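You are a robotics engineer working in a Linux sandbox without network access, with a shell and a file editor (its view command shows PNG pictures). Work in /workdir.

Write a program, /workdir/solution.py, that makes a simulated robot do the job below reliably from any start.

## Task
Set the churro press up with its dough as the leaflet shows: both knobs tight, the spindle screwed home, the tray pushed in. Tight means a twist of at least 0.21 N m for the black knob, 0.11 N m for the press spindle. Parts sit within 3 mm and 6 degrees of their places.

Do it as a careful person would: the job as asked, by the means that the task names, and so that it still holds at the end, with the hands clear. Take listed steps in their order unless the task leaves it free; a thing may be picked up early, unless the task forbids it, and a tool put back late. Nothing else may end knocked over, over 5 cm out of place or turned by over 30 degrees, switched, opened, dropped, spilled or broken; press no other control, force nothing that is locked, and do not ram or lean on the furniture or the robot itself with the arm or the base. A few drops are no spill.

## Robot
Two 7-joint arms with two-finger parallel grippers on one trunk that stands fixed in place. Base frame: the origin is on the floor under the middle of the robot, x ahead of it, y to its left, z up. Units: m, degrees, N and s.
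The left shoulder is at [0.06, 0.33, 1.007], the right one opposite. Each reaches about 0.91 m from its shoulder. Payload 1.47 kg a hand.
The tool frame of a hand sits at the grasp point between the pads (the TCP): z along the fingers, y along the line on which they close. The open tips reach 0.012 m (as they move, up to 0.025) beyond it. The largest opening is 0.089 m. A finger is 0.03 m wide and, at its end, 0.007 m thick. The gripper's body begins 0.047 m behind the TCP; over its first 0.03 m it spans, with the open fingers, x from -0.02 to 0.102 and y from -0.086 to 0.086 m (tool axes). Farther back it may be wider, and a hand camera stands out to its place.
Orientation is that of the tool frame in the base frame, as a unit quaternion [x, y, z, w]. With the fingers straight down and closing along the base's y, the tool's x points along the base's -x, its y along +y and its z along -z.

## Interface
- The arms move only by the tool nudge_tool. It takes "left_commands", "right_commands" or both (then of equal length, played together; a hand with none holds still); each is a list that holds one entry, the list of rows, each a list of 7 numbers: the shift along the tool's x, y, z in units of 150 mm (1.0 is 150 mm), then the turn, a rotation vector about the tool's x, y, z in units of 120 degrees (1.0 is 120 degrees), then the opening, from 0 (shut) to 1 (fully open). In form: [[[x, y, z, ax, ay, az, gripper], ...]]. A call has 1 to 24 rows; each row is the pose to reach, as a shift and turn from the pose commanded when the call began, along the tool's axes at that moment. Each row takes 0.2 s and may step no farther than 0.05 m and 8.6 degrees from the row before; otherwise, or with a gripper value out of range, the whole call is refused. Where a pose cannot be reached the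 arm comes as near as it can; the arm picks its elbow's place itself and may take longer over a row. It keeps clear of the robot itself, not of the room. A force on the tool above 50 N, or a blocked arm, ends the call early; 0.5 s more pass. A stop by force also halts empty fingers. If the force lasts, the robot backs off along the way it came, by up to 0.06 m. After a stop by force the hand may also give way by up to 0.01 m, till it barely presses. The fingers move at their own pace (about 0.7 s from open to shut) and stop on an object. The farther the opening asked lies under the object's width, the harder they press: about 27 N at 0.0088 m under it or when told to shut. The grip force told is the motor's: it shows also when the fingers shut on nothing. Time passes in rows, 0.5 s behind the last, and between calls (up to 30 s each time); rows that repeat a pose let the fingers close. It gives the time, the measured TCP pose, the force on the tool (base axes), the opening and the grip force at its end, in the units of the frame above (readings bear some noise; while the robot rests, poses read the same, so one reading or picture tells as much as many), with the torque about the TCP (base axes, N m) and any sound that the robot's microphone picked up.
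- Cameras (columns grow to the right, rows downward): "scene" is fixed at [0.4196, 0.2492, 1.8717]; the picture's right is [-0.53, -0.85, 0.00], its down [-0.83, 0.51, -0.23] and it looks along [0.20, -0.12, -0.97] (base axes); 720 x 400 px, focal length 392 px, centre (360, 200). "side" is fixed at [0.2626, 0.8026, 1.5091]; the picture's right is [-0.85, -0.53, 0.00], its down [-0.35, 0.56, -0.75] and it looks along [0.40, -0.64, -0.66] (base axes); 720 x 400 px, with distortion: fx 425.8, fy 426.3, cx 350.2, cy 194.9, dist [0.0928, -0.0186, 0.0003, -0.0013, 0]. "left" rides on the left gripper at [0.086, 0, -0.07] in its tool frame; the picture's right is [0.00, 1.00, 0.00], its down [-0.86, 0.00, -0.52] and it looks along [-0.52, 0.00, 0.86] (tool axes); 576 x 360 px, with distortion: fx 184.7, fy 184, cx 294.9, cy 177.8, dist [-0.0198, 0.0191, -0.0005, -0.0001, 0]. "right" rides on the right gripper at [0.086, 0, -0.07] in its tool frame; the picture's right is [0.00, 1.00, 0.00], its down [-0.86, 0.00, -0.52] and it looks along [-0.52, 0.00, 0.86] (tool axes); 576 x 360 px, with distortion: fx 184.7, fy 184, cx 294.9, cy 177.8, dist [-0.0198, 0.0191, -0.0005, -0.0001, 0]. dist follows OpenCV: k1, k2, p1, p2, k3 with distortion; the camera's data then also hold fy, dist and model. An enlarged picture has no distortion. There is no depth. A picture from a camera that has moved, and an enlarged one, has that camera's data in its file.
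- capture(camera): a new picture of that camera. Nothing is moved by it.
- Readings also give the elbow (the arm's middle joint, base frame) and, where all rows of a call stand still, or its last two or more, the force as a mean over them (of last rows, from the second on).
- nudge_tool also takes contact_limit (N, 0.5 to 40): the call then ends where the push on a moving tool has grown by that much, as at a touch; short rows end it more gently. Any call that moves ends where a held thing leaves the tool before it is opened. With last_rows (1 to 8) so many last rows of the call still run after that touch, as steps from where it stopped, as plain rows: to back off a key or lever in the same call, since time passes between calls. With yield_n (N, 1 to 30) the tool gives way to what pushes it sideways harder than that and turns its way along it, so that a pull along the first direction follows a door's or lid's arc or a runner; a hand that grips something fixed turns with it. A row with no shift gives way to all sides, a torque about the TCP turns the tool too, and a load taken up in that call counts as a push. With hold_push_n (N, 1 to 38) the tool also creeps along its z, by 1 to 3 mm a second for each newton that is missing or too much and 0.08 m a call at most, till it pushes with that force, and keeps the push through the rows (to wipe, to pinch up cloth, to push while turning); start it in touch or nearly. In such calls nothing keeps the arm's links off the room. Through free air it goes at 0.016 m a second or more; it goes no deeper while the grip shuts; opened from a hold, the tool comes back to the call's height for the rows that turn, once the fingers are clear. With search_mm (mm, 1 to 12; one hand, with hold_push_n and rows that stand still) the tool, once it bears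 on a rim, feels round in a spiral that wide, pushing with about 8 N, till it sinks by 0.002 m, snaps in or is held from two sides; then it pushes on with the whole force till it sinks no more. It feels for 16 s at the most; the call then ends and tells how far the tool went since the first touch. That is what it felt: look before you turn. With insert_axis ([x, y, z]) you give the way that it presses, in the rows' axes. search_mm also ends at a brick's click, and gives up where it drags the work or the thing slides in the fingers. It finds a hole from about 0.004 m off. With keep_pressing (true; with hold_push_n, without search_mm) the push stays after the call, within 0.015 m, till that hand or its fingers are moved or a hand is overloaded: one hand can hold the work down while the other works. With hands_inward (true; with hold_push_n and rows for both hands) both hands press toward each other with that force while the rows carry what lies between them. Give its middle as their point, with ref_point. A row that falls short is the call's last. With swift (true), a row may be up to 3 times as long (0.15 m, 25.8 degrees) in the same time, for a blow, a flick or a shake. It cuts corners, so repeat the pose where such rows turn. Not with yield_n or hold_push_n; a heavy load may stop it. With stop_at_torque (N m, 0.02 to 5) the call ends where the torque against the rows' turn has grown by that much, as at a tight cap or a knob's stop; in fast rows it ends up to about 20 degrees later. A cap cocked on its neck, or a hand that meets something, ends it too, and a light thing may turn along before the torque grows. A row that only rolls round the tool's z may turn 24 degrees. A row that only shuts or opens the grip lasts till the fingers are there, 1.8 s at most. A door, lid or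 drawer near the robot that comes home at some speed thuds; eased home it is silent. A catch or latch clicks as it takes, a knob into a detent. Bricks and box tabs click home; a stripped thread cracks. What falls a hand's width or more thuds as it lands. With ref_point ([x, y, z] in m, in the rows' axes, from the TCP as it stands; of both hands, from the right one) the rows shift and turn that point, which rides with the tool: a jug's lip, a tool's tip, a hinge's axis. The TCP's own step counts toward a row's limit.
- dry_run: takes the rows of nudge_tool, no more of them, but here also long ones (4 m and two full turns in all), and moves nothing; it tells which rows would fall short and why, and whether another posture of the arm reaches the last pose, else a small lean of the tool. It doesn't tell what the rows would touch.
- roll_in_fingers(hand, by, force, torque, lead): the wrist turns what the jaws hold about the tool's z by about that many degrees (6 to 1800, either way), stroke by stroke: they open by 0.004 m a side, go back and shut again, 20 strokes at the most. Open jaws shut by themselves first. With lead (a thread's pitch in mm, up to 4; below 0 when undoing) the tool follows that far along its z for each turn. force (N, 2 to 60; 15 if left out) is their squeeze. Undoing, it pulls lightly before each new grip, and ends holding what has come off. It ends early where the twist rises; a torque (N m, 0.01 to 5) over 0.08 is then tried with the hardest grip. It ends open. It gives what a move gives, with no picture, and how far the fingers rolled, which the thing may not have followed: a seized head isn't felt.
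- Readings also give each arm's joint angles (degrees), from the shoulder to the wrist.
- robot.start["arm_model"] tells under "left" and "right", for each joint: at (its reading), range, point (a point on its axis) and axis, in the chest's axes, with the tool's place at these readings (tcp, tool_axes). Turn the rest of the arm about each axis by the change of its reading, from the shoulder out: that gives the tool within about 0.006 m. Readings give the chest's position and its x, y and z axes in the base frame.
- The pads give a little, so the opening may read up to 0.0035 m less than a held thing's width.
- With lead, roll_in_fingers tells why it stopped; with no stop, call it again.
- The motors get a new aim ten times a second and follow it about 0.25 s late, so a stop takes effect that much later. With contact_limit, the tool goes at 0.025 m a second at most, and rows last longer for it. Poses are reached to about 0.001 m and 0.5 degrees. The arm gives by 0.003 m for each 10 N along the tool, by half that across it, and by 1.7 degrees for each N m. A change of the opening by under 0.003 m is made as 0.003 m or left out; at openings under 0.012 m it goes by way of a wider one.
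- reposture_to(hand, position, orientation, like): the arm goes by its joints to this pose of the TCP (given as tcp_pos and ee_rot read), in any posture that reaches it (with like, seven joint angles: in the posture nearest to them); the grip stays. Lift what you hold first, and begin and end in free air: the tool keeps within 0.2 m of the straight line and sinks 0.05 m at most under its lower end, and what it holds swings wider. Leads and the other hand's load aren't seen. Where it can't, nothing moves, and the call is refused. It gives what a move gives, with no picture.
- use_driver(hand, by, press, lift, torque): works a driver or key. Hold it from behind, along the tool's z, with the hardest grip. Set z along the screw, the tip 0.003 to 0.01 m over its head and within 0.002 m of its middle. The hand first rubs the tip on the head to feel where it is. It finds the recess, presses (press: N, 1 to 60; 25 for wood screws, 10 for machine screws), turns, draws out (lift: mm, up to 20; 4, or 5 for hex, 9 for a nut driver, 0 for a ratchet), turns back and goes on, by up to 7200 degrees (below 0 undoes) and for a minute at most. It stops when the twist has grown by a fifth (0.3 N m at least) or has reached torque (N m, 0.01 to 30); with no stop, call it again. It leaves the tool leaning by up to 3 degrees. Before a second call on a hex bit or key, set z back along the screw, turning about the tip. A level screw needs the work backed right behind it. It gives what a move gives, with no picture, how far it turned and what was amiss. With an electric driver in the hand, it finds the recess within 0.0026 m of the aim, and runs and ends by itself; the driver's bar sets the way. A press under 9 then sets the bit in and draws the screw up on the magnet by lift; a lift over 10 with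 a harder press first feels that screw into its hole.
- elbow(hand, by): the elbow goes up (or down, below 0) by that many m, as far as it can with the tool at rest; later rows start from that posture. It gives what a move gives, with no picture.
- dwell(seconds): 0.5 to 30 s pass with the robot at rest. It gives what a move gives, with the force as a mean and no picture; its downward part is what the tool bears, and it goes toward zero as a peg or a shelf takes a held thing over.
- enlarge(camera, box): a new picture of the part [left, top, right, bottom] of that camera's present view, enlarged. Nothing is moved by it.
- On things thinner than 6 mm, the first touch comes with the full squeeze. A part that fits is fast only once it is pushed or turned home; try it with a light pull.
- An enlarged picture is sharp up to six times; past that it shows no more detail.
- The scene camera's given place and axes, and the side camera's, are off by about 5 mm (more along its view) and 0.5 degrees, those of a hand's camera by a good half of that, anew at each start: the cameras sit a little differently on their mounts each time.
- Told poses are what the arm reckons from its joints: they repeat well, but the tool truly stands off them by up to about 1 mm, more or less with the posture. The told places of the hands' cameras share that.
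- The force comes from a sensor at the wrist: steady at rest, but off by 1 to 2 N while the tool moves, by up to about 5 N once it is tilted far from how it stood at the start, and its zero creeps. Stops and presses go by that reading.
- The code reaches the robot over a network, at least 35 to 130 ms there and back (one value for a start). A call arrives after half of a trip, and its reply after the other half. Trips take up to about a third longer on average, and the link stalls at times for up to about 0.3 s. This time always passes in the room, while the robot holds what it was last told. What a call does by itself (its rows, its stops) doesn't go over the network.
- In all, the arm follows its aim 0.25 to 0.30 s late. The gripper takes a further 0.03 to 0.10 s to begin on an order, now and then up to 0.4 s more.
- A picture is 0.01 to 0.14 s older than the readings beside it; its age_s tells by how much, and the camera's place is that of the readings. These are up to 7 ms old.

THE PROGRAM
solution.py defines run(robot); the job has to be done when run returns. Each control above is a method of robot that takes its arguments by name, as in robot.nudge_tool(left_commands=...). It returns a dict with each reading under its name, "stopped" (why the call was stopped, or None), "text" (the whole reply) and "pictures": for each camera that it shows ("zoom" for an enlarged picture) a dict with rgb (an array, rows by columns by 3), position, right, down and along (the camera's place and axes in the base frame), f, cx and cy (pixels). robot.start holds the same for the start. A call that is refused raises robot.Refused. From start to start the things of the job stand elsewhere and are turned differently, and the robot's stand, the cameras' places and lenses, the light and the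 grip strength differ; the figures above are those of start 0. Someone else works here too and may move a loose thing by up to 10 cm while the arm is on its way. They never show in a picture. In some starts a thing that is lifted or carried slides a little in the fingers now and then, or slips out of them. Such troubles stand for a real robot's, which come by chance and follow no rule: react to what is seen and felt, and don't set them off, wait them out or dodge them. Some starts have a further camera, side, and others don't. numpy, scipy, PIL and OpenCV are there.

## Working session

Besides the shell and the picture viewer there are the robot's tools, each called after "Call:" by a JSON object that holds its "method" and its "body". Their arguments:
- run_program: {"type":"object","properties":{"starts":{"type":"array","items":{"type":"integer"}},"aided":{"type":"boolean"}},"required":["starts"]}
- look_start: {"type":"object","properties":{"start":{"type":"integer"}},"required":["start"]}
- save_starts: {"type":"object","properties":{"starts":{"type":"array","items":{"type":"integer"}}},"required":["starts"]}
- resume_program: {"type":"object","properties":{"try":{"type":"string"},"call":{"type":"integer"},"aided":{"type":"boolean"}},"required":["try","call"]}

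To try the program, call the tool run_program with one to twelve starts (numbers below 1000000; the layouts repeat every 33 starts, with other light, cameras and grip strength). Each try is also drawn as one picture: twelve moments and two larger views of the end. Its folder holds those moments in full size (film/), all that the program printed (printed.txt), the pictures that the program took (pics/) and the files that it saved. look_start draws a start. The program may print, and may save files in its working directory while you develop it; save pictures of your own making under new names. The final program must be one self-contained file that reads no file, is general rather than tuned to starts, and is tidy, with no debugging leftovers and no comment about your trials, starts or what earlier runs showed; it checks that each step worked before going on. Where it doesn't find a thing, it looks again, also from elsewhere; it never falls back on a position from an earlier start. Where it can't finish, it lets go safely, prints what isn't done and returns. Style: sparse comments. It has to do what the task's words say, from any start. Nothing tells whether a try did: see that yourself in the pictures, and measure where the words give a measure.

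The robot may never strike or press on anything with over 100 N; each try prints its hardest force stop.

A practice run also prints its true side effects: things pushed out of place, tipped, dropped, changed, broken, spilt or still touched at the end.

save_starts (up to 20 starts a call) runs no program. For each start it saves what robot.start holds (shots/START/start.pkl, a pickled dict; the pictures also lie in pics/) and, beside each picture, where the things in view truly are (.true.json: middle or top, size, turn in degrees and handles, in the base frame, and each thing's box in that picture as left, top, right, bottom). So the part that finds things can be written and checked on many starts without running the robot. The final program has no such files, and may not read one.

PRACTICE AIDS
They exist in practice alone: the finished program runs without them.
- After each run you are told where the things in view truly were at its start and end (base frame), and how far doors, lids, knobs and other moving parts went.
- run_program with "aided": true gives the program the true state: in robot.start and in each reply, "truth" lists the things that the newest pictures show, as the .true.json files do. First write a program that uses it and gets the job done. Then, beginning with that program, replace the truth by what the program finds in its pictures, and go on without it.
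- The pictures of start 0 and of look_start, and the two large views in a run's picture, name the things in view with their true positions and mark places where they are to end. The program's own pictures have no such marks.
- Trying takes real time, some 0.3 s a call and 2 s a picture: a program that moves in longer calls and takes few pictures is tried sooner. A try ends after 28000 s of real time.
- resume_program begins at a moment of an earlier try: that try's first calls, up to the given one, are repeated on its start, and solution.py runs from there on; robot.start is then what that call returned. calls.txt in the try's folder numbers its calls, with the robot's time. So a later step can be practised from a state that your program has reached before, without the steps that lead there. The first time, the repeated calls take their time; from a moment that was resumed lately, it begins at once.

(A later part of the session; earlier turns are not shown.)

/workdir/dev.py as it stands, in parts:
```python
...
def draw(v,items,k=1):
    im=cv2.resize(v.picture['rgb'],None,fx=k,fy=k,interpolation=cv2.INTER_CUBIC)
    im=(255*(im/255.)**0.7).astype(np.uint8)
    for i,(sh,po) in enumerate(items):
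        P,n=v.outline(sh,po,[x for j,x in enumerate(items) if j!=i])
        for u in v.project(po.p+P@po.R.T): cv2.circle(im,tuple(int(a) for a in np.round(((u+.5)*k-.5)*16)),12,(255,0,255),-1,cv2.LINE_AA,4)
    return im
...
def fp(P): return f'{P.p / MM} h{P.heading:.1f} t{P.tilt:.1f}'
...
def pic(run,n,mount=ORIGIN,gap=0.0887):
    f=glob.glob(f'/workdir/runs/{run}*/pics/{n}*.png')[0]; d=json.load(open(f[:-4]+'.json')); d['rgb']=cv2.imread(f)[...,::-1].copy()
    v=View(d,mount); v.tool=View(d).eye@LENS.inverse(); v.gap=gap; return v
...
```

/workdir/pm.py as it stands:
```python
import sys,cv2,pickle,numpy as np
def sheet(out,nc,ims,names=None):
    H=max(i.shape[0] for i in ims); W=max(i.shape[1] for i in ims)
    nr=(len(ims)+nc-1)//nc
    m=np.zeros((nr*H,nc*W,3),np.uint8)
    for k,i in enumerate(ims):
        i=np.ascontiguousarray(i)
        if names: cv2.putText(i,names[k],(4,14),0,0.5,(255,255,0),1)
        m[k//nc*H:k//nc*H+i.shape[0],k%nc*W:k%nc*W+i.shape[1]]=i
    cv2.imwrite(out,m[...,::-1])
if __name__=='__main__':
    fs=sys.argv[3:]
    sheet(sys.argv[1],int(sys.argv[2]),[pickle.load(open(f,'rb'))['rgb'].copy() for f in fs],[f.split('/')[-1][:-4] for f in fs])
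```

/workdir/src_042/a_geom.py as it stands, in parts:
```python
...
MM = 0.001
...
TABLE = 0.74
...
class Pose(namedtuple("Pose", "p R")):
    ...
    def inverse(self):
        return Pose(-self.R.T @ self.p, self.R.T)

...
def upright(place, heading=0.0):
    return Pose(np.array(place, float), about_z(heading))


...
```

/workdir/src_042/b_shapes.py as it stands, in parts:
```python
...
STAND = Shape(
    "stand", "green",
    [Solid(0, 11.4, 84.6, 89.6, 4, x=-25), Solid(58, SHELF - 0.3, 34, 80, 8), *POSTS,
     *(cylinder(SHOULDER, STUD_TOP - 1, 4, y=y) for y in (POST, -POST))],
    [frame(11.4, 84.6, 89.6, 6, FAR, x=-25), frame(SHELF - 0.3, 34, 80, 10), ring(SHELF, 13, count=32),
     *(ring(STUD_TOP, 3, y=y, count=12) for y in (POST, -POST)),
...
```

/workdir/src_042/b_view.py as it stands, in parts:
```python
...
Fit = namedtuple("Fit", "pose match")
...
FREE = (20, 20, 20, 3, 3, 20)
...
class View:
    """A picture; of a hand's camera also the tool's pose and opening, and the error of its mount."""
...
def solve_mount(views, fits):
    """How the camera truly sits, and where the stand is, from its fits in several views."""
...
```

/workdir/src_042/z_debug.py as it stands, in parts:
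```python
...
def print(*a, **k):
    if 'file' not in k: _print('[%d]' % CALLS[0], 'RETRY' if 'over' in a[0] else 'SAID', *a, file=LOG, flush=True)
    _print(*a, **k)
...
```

View /workdir/runs/042_start30/film.png

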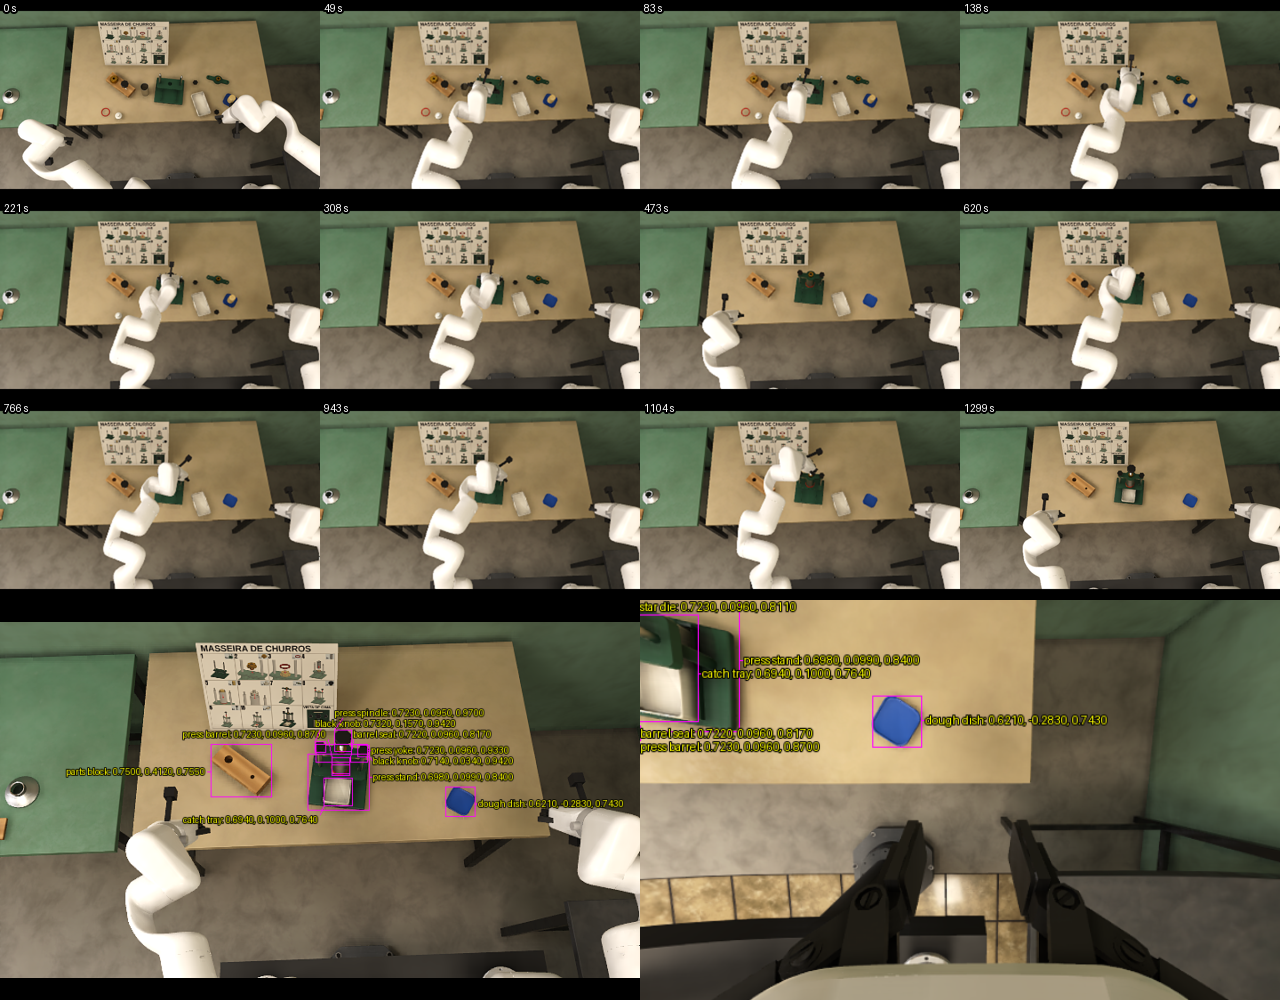

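```bash
cd /workdir && cat dev.py | head -80 && cat src/b_view.py
```

```text
import pickle,sys,glob,os
for f in ('a_geom','b_shapes','b_view','c_arm'): exec(open(f'/workdir/src/{f}.py').read())
from pm import sheet
np.set_printoptions(precision=2,suppress=True,linewidth=160)
def draw(v,items,k=1):
    im=cv2.resize(v.picture['rgb'],None,fx=k,fy=k,interpolation=cv2.INTER_CUBIC)
    im=(255*(im/255.)**0.7).astype(np.uint8)
    for i,(sh,po) in enumerate(items):
        P,n=v.outline(sh,po,[x for j,x in enumerate(items) if j!=i])
        for u in v.project(po.p+P@po.R.T): cv2.circle(im,tuple(int(a) for a in np.round(((u+.5)*k-.5)*16)),12,(255,0,255),-1,cv2.LINE_AA,4)
    return im
def mk(d,mount=ORIGIN):
    return View(d['picture'],mount,Pose(*d['tool']) if d.get('tool') is not None else None,d.get('gap'))
STARTS=[0,2,4,6,9,11,12,14,16,19,21,22]
def load(s): return pickle.load(open(f'/workdir/runs/008_start{s}/views.pkl','rb'))
SHAPES={s.name:s for s in(STAND,BLOCK,DIE,SEAL,BARREL,DISH,DOUGH,PISTON,YOKE,KNOB,SPINDLE,TRAY)}
def rec(run,name):
    f=glob.glob(f'/workdir/runs/{run}/{name}*.pkl')[0]; d=pickle.load(open(f,'rb'))
    v=View(d['picture'],ORIGIN,d['tool'] and Pose(*d['tool']),d['gap']); v.eye=Pose(*d['eye'])
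    v.pose,v.was,v.args,v.others=Pose(*d['pose']),Pose(*d['fit']),d['args'],[(SHAPES[a],Pose(*b)) for a,b in d['others']]
    v.shape=[s for n,s in SHAPES.items() if n.split()[-1]==f[:-4].split('_')[-1]][0]
    return v
def fp(P): return f'{P.p / MM} h{P.heading:.1f} t{P.tilt:.1f}'
import json
def pic(run,n,mount=ORIGIN,gap=0.0887):
    f=glob.glob(f'/workdir/runs/{run}*/pics/{n}*.png')[0]; d=json.load(open(f[:-4]+'.json')); d['rgb']=cv2.imread(f)[...,::-1].copy()
    v=View(d,mount); v.tool=View(d).eye@LENS.inverse(); v.gap=gap; return v
def cp(run,name): return pickle.load(open(glob.glob(f'/workdir/runs/{run}*/cp_{name}.pkl')[0],'rb'))
def drop(s,k):
    d=pickle.load(open(f'/workdir/runs/028_start{s}/drop{k}.pkl','rb')); V=[]
    for w in d['views']:
        v=View(w['picture'],ORIGIN,Pose(*w['tool']),w['gap']); v.eye=Pose(*w['eye']); V.append(v)
    d['V']=V; d['shape']=SHAPES[d['name']]; d['others']=[(SHAPES[a],Pose(*b)) for a,b in d['scenery']]; d['id']=f'{s}.{k}'
    return d
def drops(names=None,full=True):
    for f in sorted(glob.glob('/workdir/runs/028_start*/drop*.pkl')):
        s,k=f.split('start')[1].split('/')[0],f[-5]
        if names and dict(zip('012345678','piston seal die barrel spindle knob dough knob yoke'.split()))[k] not in names: continue
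        d=drop(s,k)
        if (len(d['V'])==5 and d['mine'][0]['centre'][2]>0.7) or not full: yield d
gam=lambda v:(255*(v.picture['rgb']/255.)**0.8).astype(np.uint8)
# ---------------------------------------------------------------- seeing

Fit = namedtuple("Fit", "pose match")
STANDING = (20, 20, 1, 0, 0, 20)
FREE = (20, 20, 20, 3, 3, 20)


def best(*fits):
    return max(fits, key=lambda fit: fit.match)


class View:
    """A picture; of a hand's camera also the tool's pose and opening, and the error of its mount."""

    def __init__(self, picture, mount=ORIGIN, tool=None, gap=None):
        self.picture, self.tool, self.gap = picture, tool, gap
        self.eye = Pose(np.array(picture["position"], float),
                        np.array([picture["right"], picture["down"], picture["along"]], float).T) @ mount
        self.f, self.centre = picture["f"], np.array([picture["cx"], picture["cy"]]) - 0.5
        self.tone = cv2.GaussianBlur(np.sqrt(picture["rgb"].astype(np.float32) + 4), (0, 0), 0.9)
        self.grain = float(np.median(np.linalg.norm(self.tone[:, 1:] - self.tone[:, :-1], axis=2)))

    def project(self, points):
        local = (points - self.eye.p) @ self.eye.R
        return local[..., :2] / np.maximum(local[..., 2:], 0.01) * self.f + self.centre

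    def scale(self, points):
        """Pixels to the mm."""
        return float(np.median(self.f * MM / np.maximum((points - self.eye.p) @ self.eye.R[:, 2], 0.01)))

    @staticmethod
    def sample(image, pixels):
        flat = pixels.reshape(len(pixels), -1, 2).astype(np.float32)
        values = cv2.remap(image, flat, None, cv2.INTER_LINEAR, borderMode=cv2.BORDER_CONSTANT)
        return values.reshape(pixels.shape[:-1] + image.shape[2:])

    def holds(self, pixels, margin=3.0):
        return np.all((pixels > margin) & (pixels < np.array(self.tone.shape[1::-1]) - 1 - margin), axis=-1)

    def outline(self, shape, pose, others=()):
        """Points of the part's edges that are in plain sight (part's frame), and their normals in the picture."""
        edges = shape.outline(pose.local(self.eye.p) / MM)
        points = pose.world(edges[:, :3] * MM)
        pixels = self.project(points)
        seen = self.holds(pixels)
        screens = [(other.solids, place) for other, place in others]
        for solids, place in screens + ([(fingers(self.gap), self.tool)] if self.tool else []):
            for solid in solids:
                seen &= ~solid.hides(place.local(points) / MM, place.local(self.eye.p) / MM)
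        along = self.project(points + edges[:, 3:6] @ pose.R.T * 0.1 * MM) - pixels
        normals = along[:, ::-1] * [1, -1] / (np.linalg.norm(along, axis=1)[:, None] + 1e-9)
        return edges[seen, :3] * MM, normals[seen]

    def edges_near(self, pixels, normals, reach):
        """For each pixel the offset of the clearest edge along its normal, and whether there is one."""
        steps = np.arange(-math.ceil(reach) - 1, math.ceil(reach) + 1.1, 0.5)
        track = pixels[:, None] + normals[:, None] * steps[:, None]
        sideways = (normals[:, ::-1] * [1, -1])[:, None]
        profile = sum(self.sample(self.tone, track + sideways * k) for k in (-1.5, 0, 1.5)) / 3
        slope, steps = np.linalg.norm(profile[:, 2:] - profile[:, :-2], axis=2), steps[2:-2]
        before, here, after = slope[:, :-2], slope[:, 1:-1], slope[:, 2:]
        peaks = (here >= before) & (here >= after) & (here > 2.5 * self.grain + 0.02)
        pick = np.arange(len(pixels)), np.argmax(peaks * np.sqrt(here) * np.exp(-0.5 * (steps / reach) ** 2), axis=1)
        bend = np.minimum(before[pick] - 2 * here[pick] + after[pick], -1e-9)
        offsets = steps[pick[1]] + np.clip(0.25 * (before[pick] - after[pick]) / bend, -0.25, 0.25)
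        return offsets, peaks[pick] & self.holds(pixels, reach + 2)

    def edge_field(self, blur):
        """The direction and clearness of the picture's edges, as doubled angles."""
        tone = cv2.GaussianBlur(self.tone, (0, 0), blur)
        gx, gy = (cv2.Sobel(tone, cv2.CV_32F, *d, scale=math.hypot(blur, 1) / 8) for d in ((1, 0), (0, 1)))
        xx, yy, xy = (gx * gx).sum(2), (gy * gy).sum(2), (gx * gy).sum(2)
        return np.dstack([xx - yy, 2 * xy]) / (xx + yy + (3 * self.grain + 0.06) ** 2)[..., None]

    def agreement(self, field, shape, pose, shifts, others):
        """How well the part's outline lies on edges after each of these shifts."""
        points, n = self.outline(shape, pose, others)
        if len(points) < 12:
            return np.zeros(len(shifts))
        match = self.sample(field, self.project(pose.world(points) + shifts[:, None]))
        match = match[..., 0] * (n[:, 0] ** 2 - n[:, 1] ** 2) + match[..., 1] * 2 * n[:, 0] * n[:, 1]
        return (np.maximum(match, 0) ** 2).mean(1)

    def misfit(self, shape, poses, reach, noise, others):
        """A row for each point of the outline at the first pose: whether it has an edge,
        how far off that is, and how far the point goes with each of the other poses."""
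        points, normals = self.outline(shape, poses[0], others)
        if len(points) < 12:
            return np.zeros((0, len(poses) + 1))
        pixels, *nudged = (self.project(pose.world(points)) for pose in poses)
        scale = self.scale(poses[0].world(points))
        offsets, clear = self.edges_near(pixels, normals, max(1.5, reach * scale))
        ways = [((other - pixels) * normals).sum(1) for other in nudged]
        return np.c_[clear, np.column_stack([offsets, *ways]) / max(0.6, noise * scale)]

    def sweep(self, shape, pose, reach, turn=0.0, rise=0.0, others=()):
        """Tries level shifts, turns and heights round the pose; gives the one whose edges match best."""
        turn = min(turn, shape.period / 2)
        angles = np.linspace(-turn, turn, 1 + 2 * math.ceil(turn / shape.turn_step))
        heights = np.linspace(-rise, rise, 1 + 2 * math.ceil(rise / 0.003))
        trials = [pose.swung(UP * angle, pose.p).raised(height) for angle in angles for height in heights]
        return sweep([self], shape, trials, reach, others)

    def refine(self, shape, pose, doubt=STANDING, others=()):
        return refine([self], shape, pose, doubt, others)

    def fit(self, shape, pose, reach=0.008, turn=0.0, rise=0.0, doubt=STANDING, others=()):
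        return self.refine(shape, self.sweep(shape, pose, reach, turn, rise, others), doubt, others)

    def level(self, shape, pose, heights, doubt, others=()):
        """Fits a part that may be higher or lower than thought; the least change is preferred."""
        fits = [self.refine(shape, pose.raised(height), doubt, others) for height in heights]
        return max(fits, key=lambda fit: fit.match - 10 * np.linalg.norm(fit.pose.p - pose.p))

    def colours(self):
        """How well each pixel agrees with each paint, judged against the table's colour."""
        r, g, b = np.log(cv2.GaussianBlur(self.picture["rgb"].astype(np.float32), (0, 0), 0.7) + 6).transpose(2, 0, 1)
        bare = (abs(r - g - 0.2) < 0.13) & (abs(b - g + 0.36) < 0.13)
        bare = bare if bare.mean() > 0.02 else g > 0
        warm, blue, light = (c - np.median(c[bare]) for c in (r - g, b - g, g))

        def ramp(value, low, high):
            return np.clip((value - low) / (high - low), 0, 1)

        return {
            "table": ramp(abs(warm), 0.14, 0.08) * ramp(abs(blue), 0.14, 0.08) * self.unhidden,
            "green": ramp(warm, -0.25, -0.4) * ramp(blue, 0.5, 0.3),
            "red": ramp(warm, 0.25, 0.45) * ramp(blue, -0.5, -0.3),
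            "brass": ramp(blue, -0.45, -0.7),
            "orange": ramp(warm, 0.08, 0.14) * ramp(blue, -0.1, -0.2),
            "blue": ramp(blue, 0.5, 0.8),
            "white": ramp(blue, 0.08, 0.16) * ramp(light, 0.0, 0.25),
            "black": ramp(light, -0.55, -0.85) * ramp(abs(warm), 0.4, 0.25) * ramp(abs(blue - 0.15), 0.55, 0.35),
            "steel": ramp(blue, 0.04, 0.1) * ramp(blue, 0.7, 0.5) * ramp(abs(warm), 0.35, 0.25),
            "cream": ramp(blue, -0.05, -0.12) * ramp(light, -0.45, -0.2) * ramp(warm, 0.13, 0.08),
        }

    def unhidden(self):
        """1 where the hand's own fingers are not in the picture."""
        mask = np.ones(self.tone.shape[:2], np.float32)
        for s in fingers(self.gap) if self.tool else ():
            corners = itertools.product((-s.long, s.long), (s.y - s.wide, s.y + s.wide), (max(s.low, -65), s.high))
            pixels = self.project(self.tool.world(np.array(list(corners)) * MM))
            cv2.fillConvexPoly(mask, cv2.convexHull(np.round(pixels).astype(np.int32)), 0)
        return mask

    def painted(self, colour, middle, radius):
        """How much of a colour shows round a point, on its level."""
        spots = middle + np.mgrid[-2:3, -2:3, 0:1].reshape(3, -1).T * radius / 2
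        return self.sample(self.colours[colour], self.project(spots)).mean()

    def patches(self, shape, floor, count, fallen=False):
        """The likeliest places of a part on this level, by its patch of colour: (score, pose)."""
        face, colour = shape.face, shape.colour
        if fallen and len(shape.rests) > 1:
            face = [cylinder(0, shape.solids[0].long, 0.8 * shape.solids[0].long)]
            colour = "steel" if shape is BARREL else colour
        cell, top = 2.0, max(s.high for s in face) * MM
        x, y = np.mgrid[BENCH[0]:BENCH[1]:cell * MM, BENCH[2]:BENCH[3]:cell * MM]
        cover = self.sample(self.colours[colour] * self.unhidden,
                            self.project(np.dstack([x, y, floor + top + 0 * x])))
        half = round(shape.size / MM * 0.75 / cell) + 8
        u, v = np.mgrid[-half:half + 1, -half:half + 1] * cell
        limit = 0 if shape.size < 0.1 else min(50, shape.period / 2) if shape is STAND else 90
        headings, scores = np.arange(-limit, limit + 1, 6.0), []
        for heading in headings:
            c, s, _ = ahead(heading)
            distances = [(f.distance(c * u + s * v, c * v - s * u), f.wall) for f in face]
            outside = np.min([np.maximum(d, -d - wall) for d, wall in distances], axis=0)
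            inner, rim = outside < 0, (outside > 4) & (outside < 12)
            kernel = inner / inner.sum() - rim / rim.sum()
            scores.append(cv2.filter2D(cover, -1, kernel, borderType=cv2.BORDER_CONSTANT))
        peaks, turns, found = np.max(scores, axis=0), np.argmax(scores, axis=0), []
        for _ in range(count):
            i = np.unravel_index(peaks.argmax(), peaks.shape)
            if peaks[i] > 0.25:
                found.append((float(peaks[i]), upright([x[i], y[i], floor], headings[turns[i]])))
            peaks[np.hypot(x - x[i], y - y[i]) < 0.7 * shape.size] = 0
        return found


def sweep(views, shape, trials, reach, others=()):
    """Of these poses, each shifted level within the reach, the one whose edges match best."""
    step, top, found = reach / 12, trials[0].at(z=shape.height).p, []
    grid = np.mgrid[-12:13, -12:13, 0:1].reshape(3, -1).T * step
    fields = [view.edge_field(max(0.6, 0.5 * step / MM * view.scale(top))) for view in views]
    for trial in trials:
        scores = sum(view.agreement(field, shape, trial, grid, others) for view, field in zip(views, fields))
        found.append(Fit(trial.moved(grid[scores.argmax()]) if scores.any() else trial, scores.max()))
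    return best(*found).pose


def refine(views, shape, pose, doubt, others=(), reaches=(2, 1.4, 1, 0.7, 0.5)):
    """Fits the pose to the edges near it. A doubt is in mm along and degrees about the part's axes."""
    doubt = np.array(doubt, float) * [1, 1, 1, 1, 1, shape.period > 0]
    free, values, match = np.flatnonzero(doubt), np.zeros(6), 0.0
    top = Pose(UP * shape.height, np.eye(3))

    def posed(v):
        return pose @ top @ Pose(v[:3] * MM, turned(v[3:])) @ top.inverse()

    for reach in reaches:
        poses = [posed(values)] + [posed(values + 0.01 * np.eye(6)[i]) for i in free]
        rows = np.vstack([view.misfit(shape, poses, reach, 0.25 if len(views) == 1 else 0.4, others) for view in views])
        if not len(rows):
            return Fit(pose, 0.0)
        clear, offsets, J = rows[:, 0], rows[:, 1], rows[:, 2:] / 0.01
        change, prior = np.zeros(len(free)), 10 / doubt[free] ** 2
        for softness in max(1.0, 2 * reach) ** np.linspace(1, 0, 8):
            weight = clear / (1 + ((J @ change - offsets) / softness) ** 2) ** 2
            change = np.linalg.solve(J.T * weight @ J + np.diag(prior), J.T * weight @ offsets - prior * values[free])
        values[free] += change
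        match = np.sum(clear * (abs(J @ change - offsets) < 1.5)) / max(len(rows), 30 * len(views))
    return Fit(posed(values), float(match))


def any_way_up(views, shape, place, levels, others=()):
    """Fits a part that may lie any way up round a place, on one of these levels over the table."""
    found, groups, length = [], [], max(shape.size, shape.height)
    two_ended, doubt = 180 in shape.rests, (10, 10, 10, 20, 20, 20) if len(views) > 1 else (5, 5, 5, 3, 3, 10)
    for tilt in shape.rests + (155,) * two_ended:
        if tilt % 180:
            headings = np.arange(0, 360 if two_ended else 180, min(15, 0.5 / length))
            groups += [(tilt, some) for some in np.array_split(headings, 2 * len(views))]
        else:
            groups.append((tilt, np.arange(0, shape.period + 0.05, 2 * shape.turn_step)))
    for tilt, headings in groups:
        trials = [shape.lying(np.r_[place[:2], TABLE + level], about_z(heading) @ turned([tilt, 0, 0]))
                  for level in levels for heading in headings]
        pose = sweep(views, shape, trials, max(0.016, 0.3 * length), others)
        fit = refine(views, shape, pose, doubt, others, (4, 3, 2, 1.4, 1, 0.8))
        aloft = fit.pose.p[2] - shape.depth(fit.pose.R) - TABLE
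        points, in_all = (sum(len(view.outline(shape, fit.pose, screens)[0]) for view in views)
                          for screens in (others, ()))
        fit = Fit(fit.pose, fit.match * min(1.0, 1.5 * points / max(in_all, 40 * len(views))))
        found.append(((fit.match - 0.35 - 2 * max(aloft, -10 * aloft - 0.03)) * math.sqrt(points), fit))
    return max(found, key=lambda item: item[0])[1]


def solve_mount(views, fits):
    """How the camera truly sits, and where the stand is, from its fits in several views."""
    marks = np.array([[0, 0, SHELF], [0, POST, STUD_TOP], [0, -POST, STUD_TOP], [-100, 0, 12]]) * MM
    sights = [(view.eye, view.eye.local(fit.pose.world(marks))) for view, fit in zip(views, fits)]
    first = Pose(np.r_[fits[0].pose.p[:2], TABLE], about_z(fits[0].pose.heading))

    def unpack(v):
        return Pose(v[:3] * MM, turned(v[3:6])), first @ Pose(v[6:9] * MM, about_z(v[9]))

    def misses(v):
        mount, stand = unpack(v)
        errors = [((eye @ mount).world(seen) - stand.world(marks)).ravel() / MM for eye, seen in sights]
        return np.r_[np.concatenate(errors), v[:6] / [4, 4, 6, 0.5, 0.5, 0.5], v[8] / 1.0]

    result = least_squares(misses, np.zeros(10), loss="soft_l1", f_scale=0.5)
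    return (*unpack(result.x), float(np.sqrt(np.mean(result.fun[:-7] ** 2))))
```

```bash
cd /workdir && sed -n 1,227p src/d_job.py; head -40 runs/042_start30/calls.txt | cut -c1-200
```

```text
# ---------------------------------------------------------------- the job

# In mm: where the pads' lowest corners go on the part (height, aside), the part's thickness there, and the
# openings to come down with, to hold with and to let go with. The leans are in order of preference.
Grip = namedtuple("Grip", "height aside thick wide shut loose leans")
GRIPS = {
    DIE: Grip(22.5, 0, 43, 58, 0, 52, (38, 42, 46)),
    SEAL: Grip(0.7, 25, 5, 18, 0, 13, (38, 42, 46)),
    BARREL: Grip(72, 0, 51, 66, 0, 60, (35, 40, 30, 45)),
    DOUGH: Grip(41, 0, 36, 56, 35, 48, (35, 40, 30, 45)),
    PISTON: Grip(13.5, 0, 16, 32, 0, 22, (30, 35, 25, 40, 45)),
    YOKE: Grip(11.5, 0, 28, 44, 0, 38, (35, 40, 30, 45, 50)),
    KNOB: Grip(2, 0, 30, 44, 0, 38, (42, 46, 38, 50, 34, 54, 30, 58)),
    SPINDLE: Grip(78, 0, 45, 62, 0, 55, (30, 35, 25, 40, 45)),
    TRAY: Grip(4.5, 73.7, 3, 24, 0, 14, (30, 35, 25, 40)),
}
# The height of a part's foot over the stand's, in mm: where it enters, where it is let go, where it then sits.
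Levels = namedtuple("Levels", "entry release seat")
LEVELS = {
    DIE: Levels(70, 54, 54), SEAL: Levels(87.5, 93, 75), BARREL: Levels(88, 80, 80), DOUGH: Levels(180, 144, 88),
    PISTON: Levels(180, 169.5, 146), YOKE: Levels(200, 180.5, 180.5), KNOB: Levels(200, 198, 198),
    SPINDLE: Levels(206, 203, 203), TRAY: Levels(20, 14, 14),
}
# In mm the pitch, the foot's height when home and the pads' height on the part; in degrees the thread's length
# and the hand's stroke; the twist to reach.
Thread = namedtuple("Thread", "pitch home pads length stroke tight")
THREADS = {KNOB: Thread(1.25, 190.5, 5, 2160, 60, 0.3), SPINDLE: Thread(6.0, 178, 80, 1440, 90, 0.3)}
# What a hand holds, the tool's poses since it took it, and its thickness.
Load = namedtuple("Load", "thing way thick")
# A fallen part's tilt afterwards, how good the grip is, the tool's pose, the thickness, the lean to set it down with.
Turn = namedtuple("Turn", "tilt worth pick thick lean")
# The hand's lean, the side of the part that it takes, its headings at the table and at the seat, its opening.
Plan = namedtuple("Plan", "lean side start end opening")
CRUISE = TABLE + 0.23
SUPPORTS = (STAND, BLOCK, DISH)
TRUST = 2  # attempts that count on finding a part upright


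def tool_on(pose, grip, heading, lean, side=1):
    """The tool's pose for this grip on a part that stands upright."""
    corner = upright(pose.p, heading).at(0, side * grip.aside * MM, grip.height * MM).p
    return grip_pose(corner, heading, lean, grip.thick * MM)


def pinches(shape, pose):
    """Where the pads can meet on a fallen part, round its waist or by its ends.

    Each is a point, the line of closing, the thickness there, and two rows of spots that both need the pads on them.
    """
    body, axis = shape.solids[0], pose.R[:, 2]
    level = np.cross(axis, UP if 3 < pose.tilt < 177 else ahead(0))
    level /= np.linalg.norm(level)
    length, spread = (body.high - body.low) * MM, (0.5 * body.long if shape.period else 2) * MM

    def spots(along, across):
        return np.linspace(-1, 1, 7)[:, None] * along + np.array([across, -across])[:, None]

    for spin, share in itertools.product(range(0, 360, 15), (0, 0.3, -0.3) if length > 0.03 else (0,)):
        line = turned(axis * spin) @ level
        yield (pose.world(shape.waist) + share * length * axis, line, 2 * body.long * MM,
               spots(axis * min(length / 2, 0.007), np.cross(axis, line) * spread))
    for side in (1, -1) if shape.height < 0.04 else ():
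        yield pose.at(z=shape.height / 2).p, axis * side, shape.height, spots(UP * 0.005, level * 0.003)


def turning_grips(shape, pose):
    """Ways to take a fallen part and to pitch it to a tilt at which it rests, or so near that it tips there."""
    leans = np.arange(-35, 61, 2.5)
    ends = [leaning(0, lean) for lean in leans]
    aside, bite = np.mgrid[-12:13:2, -2:15:2].reshape(2, -1) * MM
    for point, line, thick, spots in pinches(shape, pose):
        if abs(line[2]) > 0.55:
            continue
        forward = np.cross(UP, line) / math.hypot(*line[:2])
        offsets = np.c_[aside, 0 * aside, tip_reach(thick) - bite]
        for lean in leans[::2]:
            R = turned(line * lean) @ np.column_stack([forward, line, np.cross(forward, line)])
            held, inside = R.T @ pose.R, offsets[:, None, None] + spots @ R
            cover = ((abs(inside[..., 0]) < 0.015) & (inside[..., 2] < tip_reach(thick))).mean(2).min(1)
            cover *= point[2] - offsets @ R[2] - hand_depth(R, thick) > TABLE + 0.0007
            tilts = np.degrees(np.arccos(np.clip([end[2] @ held[:, 2] for end in ends], -1, 1)))
            tilts = tilts if 180 in shape.rests else np.minimum(tilts, 180 - tilts)
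            for tilt, short in itertools.product(shape.rests, (0, 10, 20)):
                misses = abs(tilts - tilt - short) + 0.001 * abs(leans - 20)
                i = misses.argmin()
                if misses[i] > 2 or tilt > pose.tilt + 30 or short and not 0 < tilt < pose.tilt - 60:
                    continue
                fall = (hand_depth(ends[i], thick) - shape.depth(ends[i] @ held)
                        - (R.T @ (point - pose.p) - offsets) @ ends[i][2])
                worth = (0.008 * cover - np.maximum(fall + 0.001, 0) - 0.05 * np.hypot(aside, bite - 0.008)
                         - ((cover < 0.4) | (fall > 0.003)))
                if worth.max() > -0.5:
                    cost = 1e-4 * short + 0.008 * abs(line[2]) + 0.1 * np.linalg.norm(point - pose.world(shape.waist))
                    yield Turn(tilt, worth.max() - cost - 2e-5 * abs(lean - 10),
                               Pose(point - R @ offsets[worth.argmax()], R), thick, leans[i])


class Thing:
    """A loose thing with its pose on the table, or a fitted part with its seat in the stand's frame."""

    def __init__(self, shape, floor=0):
        self.shape = shape
        self.floor = self.first_floor = TABLE + floor * MM
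        self.pose = self.seat = self.stood = None
        self.turned = 0.0
        self.trust = TRUST


class Job:
    def __init__(self, robot):
        self.robot = robot
        self.left, self.right = Hand(robot, "left"), Hand(robot, "right")
        self.stand, self.block, self.dish = Thing(STAND), Thing(BLOCK), Thing(DISH)
        self.die, self.seal, self.barrel = Thing(DIE, 14), Thing(SEAL), Thing(BARREL)
        self.dough, self.piston, self.yoke = Thing(DOUGH, 4), Thing(PISTON), Thing(YOKE)
        self.knobs, self.spindle, self.tray = [Thing(KNOB), Thing(KNOB)], Thing(SPINDLE, 4), Thing(TRAY)
        self.things = [self.stand, self.block, self.dish, self.die, self.seal, self.barrel, self.dough,
                       self.piston, self.yoke, *self.knobs, self.spindle, self.tray]

    def scenery(self, but=()):
        return [(t.shape, self.stand.pose @ t.seat if t.seat else t.pose)
                for t in self.things if (t.pose or t.seat) and t not in but]

    def fitted(self, stand, but=None):
        return [(t.shape, stand @ t.seat) for t in self.things if t.seat and t is not but]

    @property
    def headroom(self):
        """A height over the table at which the empty hand passes over everything."""
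        return 0.35 if self.spindle.seat else 0.27

    # ------------------------------------------------------------ finding

    def lookalikes(self, thing):
        """The places of the other parts of this one's colour."""
        return [pose.p for other, pose in self.scenery(but=[thing, self.stand, self.tray])
                if other.colour == thing.shape.colour and thing is not self.stand]

    def locate(self, view, thing, taken):
        """Updates a loose thing's pose if the picture shows it, away from the places already taken."""
        shape, found, rivals = thing.shape, [], taken + self.lookalikes(thing)
        sweeps = [(0.022, 6, 0) if shape.size > 0.1 else (0.008, 45, 0)] + [(0.012, 3, 0.009)] * (shape is STAND)
        for score, pose in view.patches(shape, thing.floor, 4):
            if score > 0.4 and all(apart(pose.p, rival) > 0.025 for rival in rivals):
                others = self.fitted(pose) if shape is STAND else ()
                fit = best(*(view.fit(shape, pose, *spans, (20, 20, 4, 0, 0, 20), others) for spans in sweeps))
                if fit.match > max(0.5, 1.2 - score):
                    found.append((score + fit.match - (2 * apart(pose.p, thing.pose.p) if thing.pose else 0), fit.pose))
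        if found:
            pose = max(found, key=lambda item: item[0])[1]
            thing.pose = upright([*pose.p[:2], thing.floor], pose.heading)
        return bool(found)

    def hover(self, hand, place, back=0.1, aside=0.0):
        """Takes the hand high over a place, or as near as it gets."""
        over = upright([*place[:2], TABLE + self.headroom], hand.facing(place))
        for back in np.arange(min(back, apart(place, hand.chain.shoulder) - 0.31), 0.5, 0.02):
            goal = Pose(over.at(-back, aside).p, leaning(over.heading, 35))
            if hand.chain.slack(goal) > 0.05:
                break
        self.take_turn(hand)
        with contextlib.suppress(Retry):
            hand.travel(goal)

    def look_down(self, hand, place, size, *offset):
        self.hover(hand, place, *offset)
        return hand.look(place, size)

    def look_over(self, hand, place):
        """Tells which loose things stand round a place."""
        view, seen = self.look_down(hand, np.r_[place[:2], TABLE], 0.34), []
        for thing in self.things:
            taken = [other.pose.p for other in seen if other.shape not in SUPPORTS]
            if not thing.seat and thing.trust >= 0 and self.locate(view, thing, taken):
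                seen.append(thing)
        return seen

    def places(self, hand, thing, count):
        """Where to look for a thing: where it was last, then over the hand's side of the table."""
        side = 1 if hand is self.left else -1
        usual = ((0.68, 0.25), (0.62, 0.1), (0.7, 0.4), (0.84, 0.3), (0.54, 0.4), (0.52, 0.15), (0.82, 0.0))
        return ([thing.pose.p] if thing.pose else []) + [np.array([x, 0.1 + side * y, TABLE]) for x, y in usual[:count]]

    def find(self, hand, thing):
        """Tells whether the thing is to be seen standing."""
        return any(thing in self.look_over(hand, place)
                   and (apart(place, thing.pose.p) < 0.1 or thing in self.look_over(hand, thing.pose.p))
                   for place in self.places(hand, thing, 3))

    def search(self, hand, thing):
        """The pose of a part that may lie anywhere and any way up."""
        shape, known, tried = thing.shape, self.scenery(but=[thing]), self.lookalikes(thing)
        for place in self.places(hand, thing, 7):
            view, leads = self.look_down(hand, np.r_[place[:2], TABLE], 0.36), []
            for score, pose in view.patches(shape, TABLE, 6, fallen=True):
                fit = any_way_up([view], shape, pose.p, [0.003, thing.first_floor - TABLE], known)
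                leads.append((score + fit.match, fit.pose.world(shape.waist)))
            for score, waist in sorted(leads, key=lambda lead: -lead[0]):
                if score > 0.95 and all(apart(waist, other) > 0.025 for other in tried):
                    tried.append(waist)
                    views = [self.look_down(hand, waist, 0.18, *offset)
                             for offset in ((0.12, 0.13), (0.26, 0), (0.12, -0.13))]
                    fit = any_way_up(views, shape, waist, [0, 0.005, 0.013, 0.03], known)
                    waist = fit.pose.world(shape.waist)
                    paint = max(view.painted(shape.colour, waist, shape.size / 4) for view in views)
                    if fit.match > 0.52 and (paint > 0.25 or shape in (BARREL, SEAL)):
                        return fit.pose
        raise Failed(f"the {shape.name} is nowhere to be seen")

    def take_turn(self, hand):
        """Parks the other hand and lifts this one clear of everything."""
        self.park(self.right if hand is self.left else self.left)
        self.rise(hand)

    @staticmethod
    def rise(hand):
        if hand.pose.p[2] < TABLE + 0.08:
            hand.go(hand.pose.raised(0.08), step=0.02)
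        if hand.pose.p[2] < TABLE + 0.26:
            hand.move(hand.perch(hand.pose))

    def park(self, hand):
        goal = Pose(np.array([0.47, 0.5 if hand is self.left else -0.42, TABLE + 0.32]), leaning(0, 25))
        if np.linalg.norm(hand.pose.p - goal.p) > 0.02:
            self.rise(hand)
            hand.travel(goal)

1 3.3 s reposture_to
2 6.7 s reposture_to
3 6.8 s enlarge
4 10.1 s reposture_to
5 10.2 s enlarge
6 14.6 s reposture_to
7 14.7 s enlarge
8 18.2 s nudge_tool
9 18.4 s enlarge
10 21.2 s nudge_tool
11 21.3 s enlarge
12 23.6 s nudge_tool
13 23.7 s enlarge
14 27.2 s nudge_tool
15 27.4 s enlarge
16 30.1 s nudge_tool
17 32.5 s reposture_to
18 32.6 s enlarge
19 36.1 s nudge_tool
20 36.2 s enlarge
21 38.3 s nudge_tool
22 38.4 s enlarge
23 40.7 s nudge_tool
24 40.8 s enlarge
25 44.2 s nudge_tool
26 44.3 s enlarge
27 47.1 s nudge_tool
28 49.5 s reposture_to
29 49.6 s enlarge
30 53.1 s nudge_tool
31 53.2 s enlarge
32 55.3 s nudge_tool
33 55.4 s enlarge
34 57.7 s nudge_tool
35 57.8 s enlarge
36 61.2 s nudge_tool
37 61.3 s enlarge
38 64.0 s nudge_tool
39 66.4 s reposture_to
40 66.5 s enlarge
```

```bash
cd /workdir && cat > t60.py <<'E'
from dev import *
import sys
run='042_start30'
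files=sorted(os.path.basename(f)[:3] for f in glob.glob(f'/workdir/runs/{run}/pics/*_zoom.png'))
print(files[:40])
ims=[]
for a in range(6):
    ns=files[2+5*a+1:2+5*a+5]
    print(ns)
    views=[pic(run,n) for n in ns]
    stand=upright([0.72,0.096,TABLE],-8)
    stand=views[0].fit(STAND,stand,0.02,6,0.009,FREE).pose
    stand=upright([*stand.p[:2],TABLE],stand.heading)
    fits=[v.fit(STAND,stand,0.018,3,0.009,FREE,()) for v in views]
    print([ (fp(f.pose),round(f.match,2)) for f in fits])
    for _ in range(2):
        mount,stand,e=solve_mount(views,fits)
        for i,v in enumerate(views):
            true=View(v.picture,mount,v.tool,v.gap)
            fit=true.fit(STAND,stand,0.004,doubt=FREE)
            fits[i]=Fit(v.eye@true.eye.inverse()@fit.pose,fit.match)
        print('   ',round(e,2),[round(f.match,2) for f in fits])
    mount,stand,e=solve_mount(views,fits)
    print(a,'err',round(e,2),'mount',mount.p/MM,Rotation.from_matrix(mount.R).as_rotvec(degrees=True),fp(stand))
    for f in fits: print('      ',fp(f.pose))
    if a in(0,5): ims+=[draw(v,[(STAND,f.pose)]) for v,f in zip(views,fits)]
sheet(ims,'/workdir/o.png',4) if False else cv2.imwrite('/workdir/o.png',np.vstack([np.hstack([cv2.resize(i,(480,480)) for i in ims[k:k+4]]) for k in (0,4)])[...,::-1])
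E
python3 t60.py
```

```text
['004', '006', '009', '011', '014', '016', '019', '023', '025', '028', '030', '033', '037', '039', '042', '044', '047', '051', '053', '056', '058', '061', '065', '067', '070', '072', '075', '079', '081', '084', '086', '089', '092', '097', '101', '104', '108', '109', '111', '112']
['011', '014', '016', '019']
[('[720.96  97.4  743.15] h-8.4 t0.4', 0.91), ('[721.98  97.29 743.06] h-8.5 t0.5', 0.89), ('[719.77  93.81 742.77] h-8.7 t0.3', 0.96), ('[719.45  95.99 744.21] h-8.4 t0.3', 0.86)]
    0.87 [0.91, 0.9, 0.95, 0.86]
    0.88 [0.91, 0.89, 0.95, 0.86]
0 err 0.88 mount [0.58 0.29 2.53] [ 0.3   0.14 -0.12] [721.73  94.86 740.8 ] h-8.4 t0.0
       [720.93  97.37 743.14] h-8.4 t0.4
       [721.97  97.32 743.07] h-8.5 t0.7
       [719.78  93.78 742.74] h-8.7 t0.0
       [719.44  96.02 744.24] h-8.4 t0.7
['025', '028', '030', '033']
[('[720.64  97.18 743.18] h-8.4 t0.4', 0.91), ('[721.89  97.44 742.98] h-8.5 t0.5', 0.91), ('[719.7   93.81 742.91] h-8.7 t0.3', 0.93), ('[719.42  95.87 744.33] h-8.4 t0.3', 0.87)]
    0.82 [0.91, 0.91, 0.92, 0.86]
    0.82 [0.91, 0.91, 0.93, 0.86]
1 err 0.82 mount [0.54 0.16 2.45] [ 0.29  0.13 -0.12] [721.71  94.75 740.93] h-8.5 t0.0
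       [720.62  97.17 743.16] h-8.4 t0.0
       [721.89  97.45 742.98] h-8.5 t0.0
       [719.66  93.82 742.91] h-8.7 t0.0
       [719.42  95.85 744.3 ] h-8.4 t0.0
['039', '042', '044', '047']
[('[720.86  97.3  743.18] h-8.4 t0.4', 0.91), ('[722.02  97.35 742.86] h-8.5 t0.5', 0.91), ('[719.58  93.55 742.84] h-8.7 t0.3', 0.93), ('[719.58  95.97 744.22] h-8.4 t0.3', 0.85)]
    0.89 [0.91, 0.91, 0.93, 0.84]
    0.88 [0.91, 0.91, 0.93, 0.84]
2 err 0.88 mount [0.39 0.27 2.92] [ 0.29  0.13 -0.12] [721.81  94.97 740.42] h-8.5 t0.0
       [720.84  97.31 743.14] h-8.4 t0.2
       [722.02  97.34 742.87] h-8.5 t0.6
       [719.6   93.58 742.85] h-8.7 t0.4
       [719.62  95.95 744.25] h-8.4 t0.8
['053', '056', '058', '061']
[('[720.86  97.43 743.31] h-8.4 t0.4', 0.92), ('[721.94  97.48 742.96] h-8.5 t0.5', 0.9), ('[719.25  93.86 742.5 ] h-8.7 t0.4', 0.92), ('[719.77  95.92 744.34] h-8.3 t0.3', 0.86)]
    0.85 [0.91, 0.9, 0.93, 0.86]
    0.85 [0.92, 0.9, 0.93, 0.86]
3 err 0.85 mount [0.17 0.13 3.19] [ 0.3   0.13 -0.15] [722.    95.16 740.18] h-8.4 t0.0
       [720.87  97.42 743.3 ] h-8.4 t0.0
       [721.91  97.49 742.93] h-8.5 t0.5
       [719.22  93.86 742.54] h-8.7 t1.0
       [719.8   95.92 744.34] h-8.3 t0.5
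['067', '070', '072', '075']
[('[720.67  97.48 743.07] h-8.4 t0.4', 0.92), ('[722.05  97.54 742.6 ] h-8.5 t0.5', 0.91), ('[719.48  93.65 742.8 ] h-8.7 t0.3', 0.91), ('[719.39  95.88 744.09] h-8.4 t0.3', 0.85)]
    0.92 [0.92, 0.91, 0.91, 0.85]
    0.93 [0.92, 0.9, 0.92, 0.85]
4 err 0.93 mount [0.5  0.06 2.83] [ 0.29  0.15 -0.14] [721.8   94.85 740.44] h-8.4 t0.0
       [720.66  97.47 743.07] h-8.4 t0.4
       [722.05  97.57 742.57] h-8.5 t0.0
       [719.46  93.62 742.8 ] h-8.7 t0.0
       [719.36  95.9  744.11] h-8.4 t0.8
['081', '084', '086', '089']
[('[720.73  97.36 743.06] h-8.4 t0.4', 0.92), ('[722.05  97.29 743.01] h-8.4 t0.5', 0.91), ('[719.47  94.08 742.63] h-8.7 t0.4', 0.93), ('[719.42  96.15 744.24] h-8.4 t0.3', 0.83)]
    0.8 [0.92, 0.91, 0.93, 0.83]
    0.8 [0.92, 0.91, 0.93, 0.83]
5 err 0.8 mount [0.58 0.34 2.82] [ 0.3   0.13 -0.13] [721.64  94.9  740.46] h-8.4 t0.0
       [720.73  97.35 743.06] h-8.4 t0.3
       [722.02  97.29 742.99] h-8.4 t0.0
       [719.49  94.11 742.67] h-8.7 t0.9
       [719.44  96.14 744.26] h-8.4 t0.6
```

```bash
cd /workdir && grep -h -i "mount" runs/*/printed.txt | head -5; grep -n -i "mount" src/z_debug.py; ls runs | awk -F_ '{print $1}' | uniq -c | tr '\n' ' '; cat runs/042_start30/pics/011_zoom.json; cat runs/042_start30/pics/009_zoom.json
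```

```text
47:    d = dict(call=CALLS[0], start=keep, hands=[(T(h.mount), T(h.stand), h.opening, {k: v for k, v in h.state.items() if k.startswith(h.side)}) for h in (job.left, job.right)], things=[(T(t.pose), T(t.seat)) for t in job.things], turned=[t.turned for t in job.things], more=[(t.trust, T(t.stood), t.floor) for t in job.things])
55:    for h, (m, s, o, _) in zip((job.left, job.right), d['hands']): h.mount, h.stand, h.opening = P(m), P(s), o
      1 001       1 004       1 005       1 006       1 007      12 008       1 009       1 010       1 011       1 012       1 013       1 014       1 015       1 016       1 017       8 018       5 019       5 020       1 021       1 022       1 023       1 024       1 025       1 026      12 027      10 028       8 029       8 030      12 031       1 032      12 033       3 034      12 035       1 036       1 037       1 038      12 039       1 040       1 041      12 042 {"position": [0.7198, 0.0983, 1.1108], "right": [-0.3354, -0.9421, 0.0008], "down": [-0.9421, 0.3354, 0.0007], "along": [-0.001, -0.0006, -1.0], "f": 482.6, "cx": 288.9, "cy": 181.0, "age_s": 0.046}{"position": [0.6548, 0.121, 1.117], "right": [-0.3357, -0.942, -0.0005], "down": [-0.94, 0.335, -0.0657], "along": [0.0621, -0.0216, -0.9979], "f": 397.8, "cx": 287.7, "cy": 225.2, "age_s": 0.029}
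```

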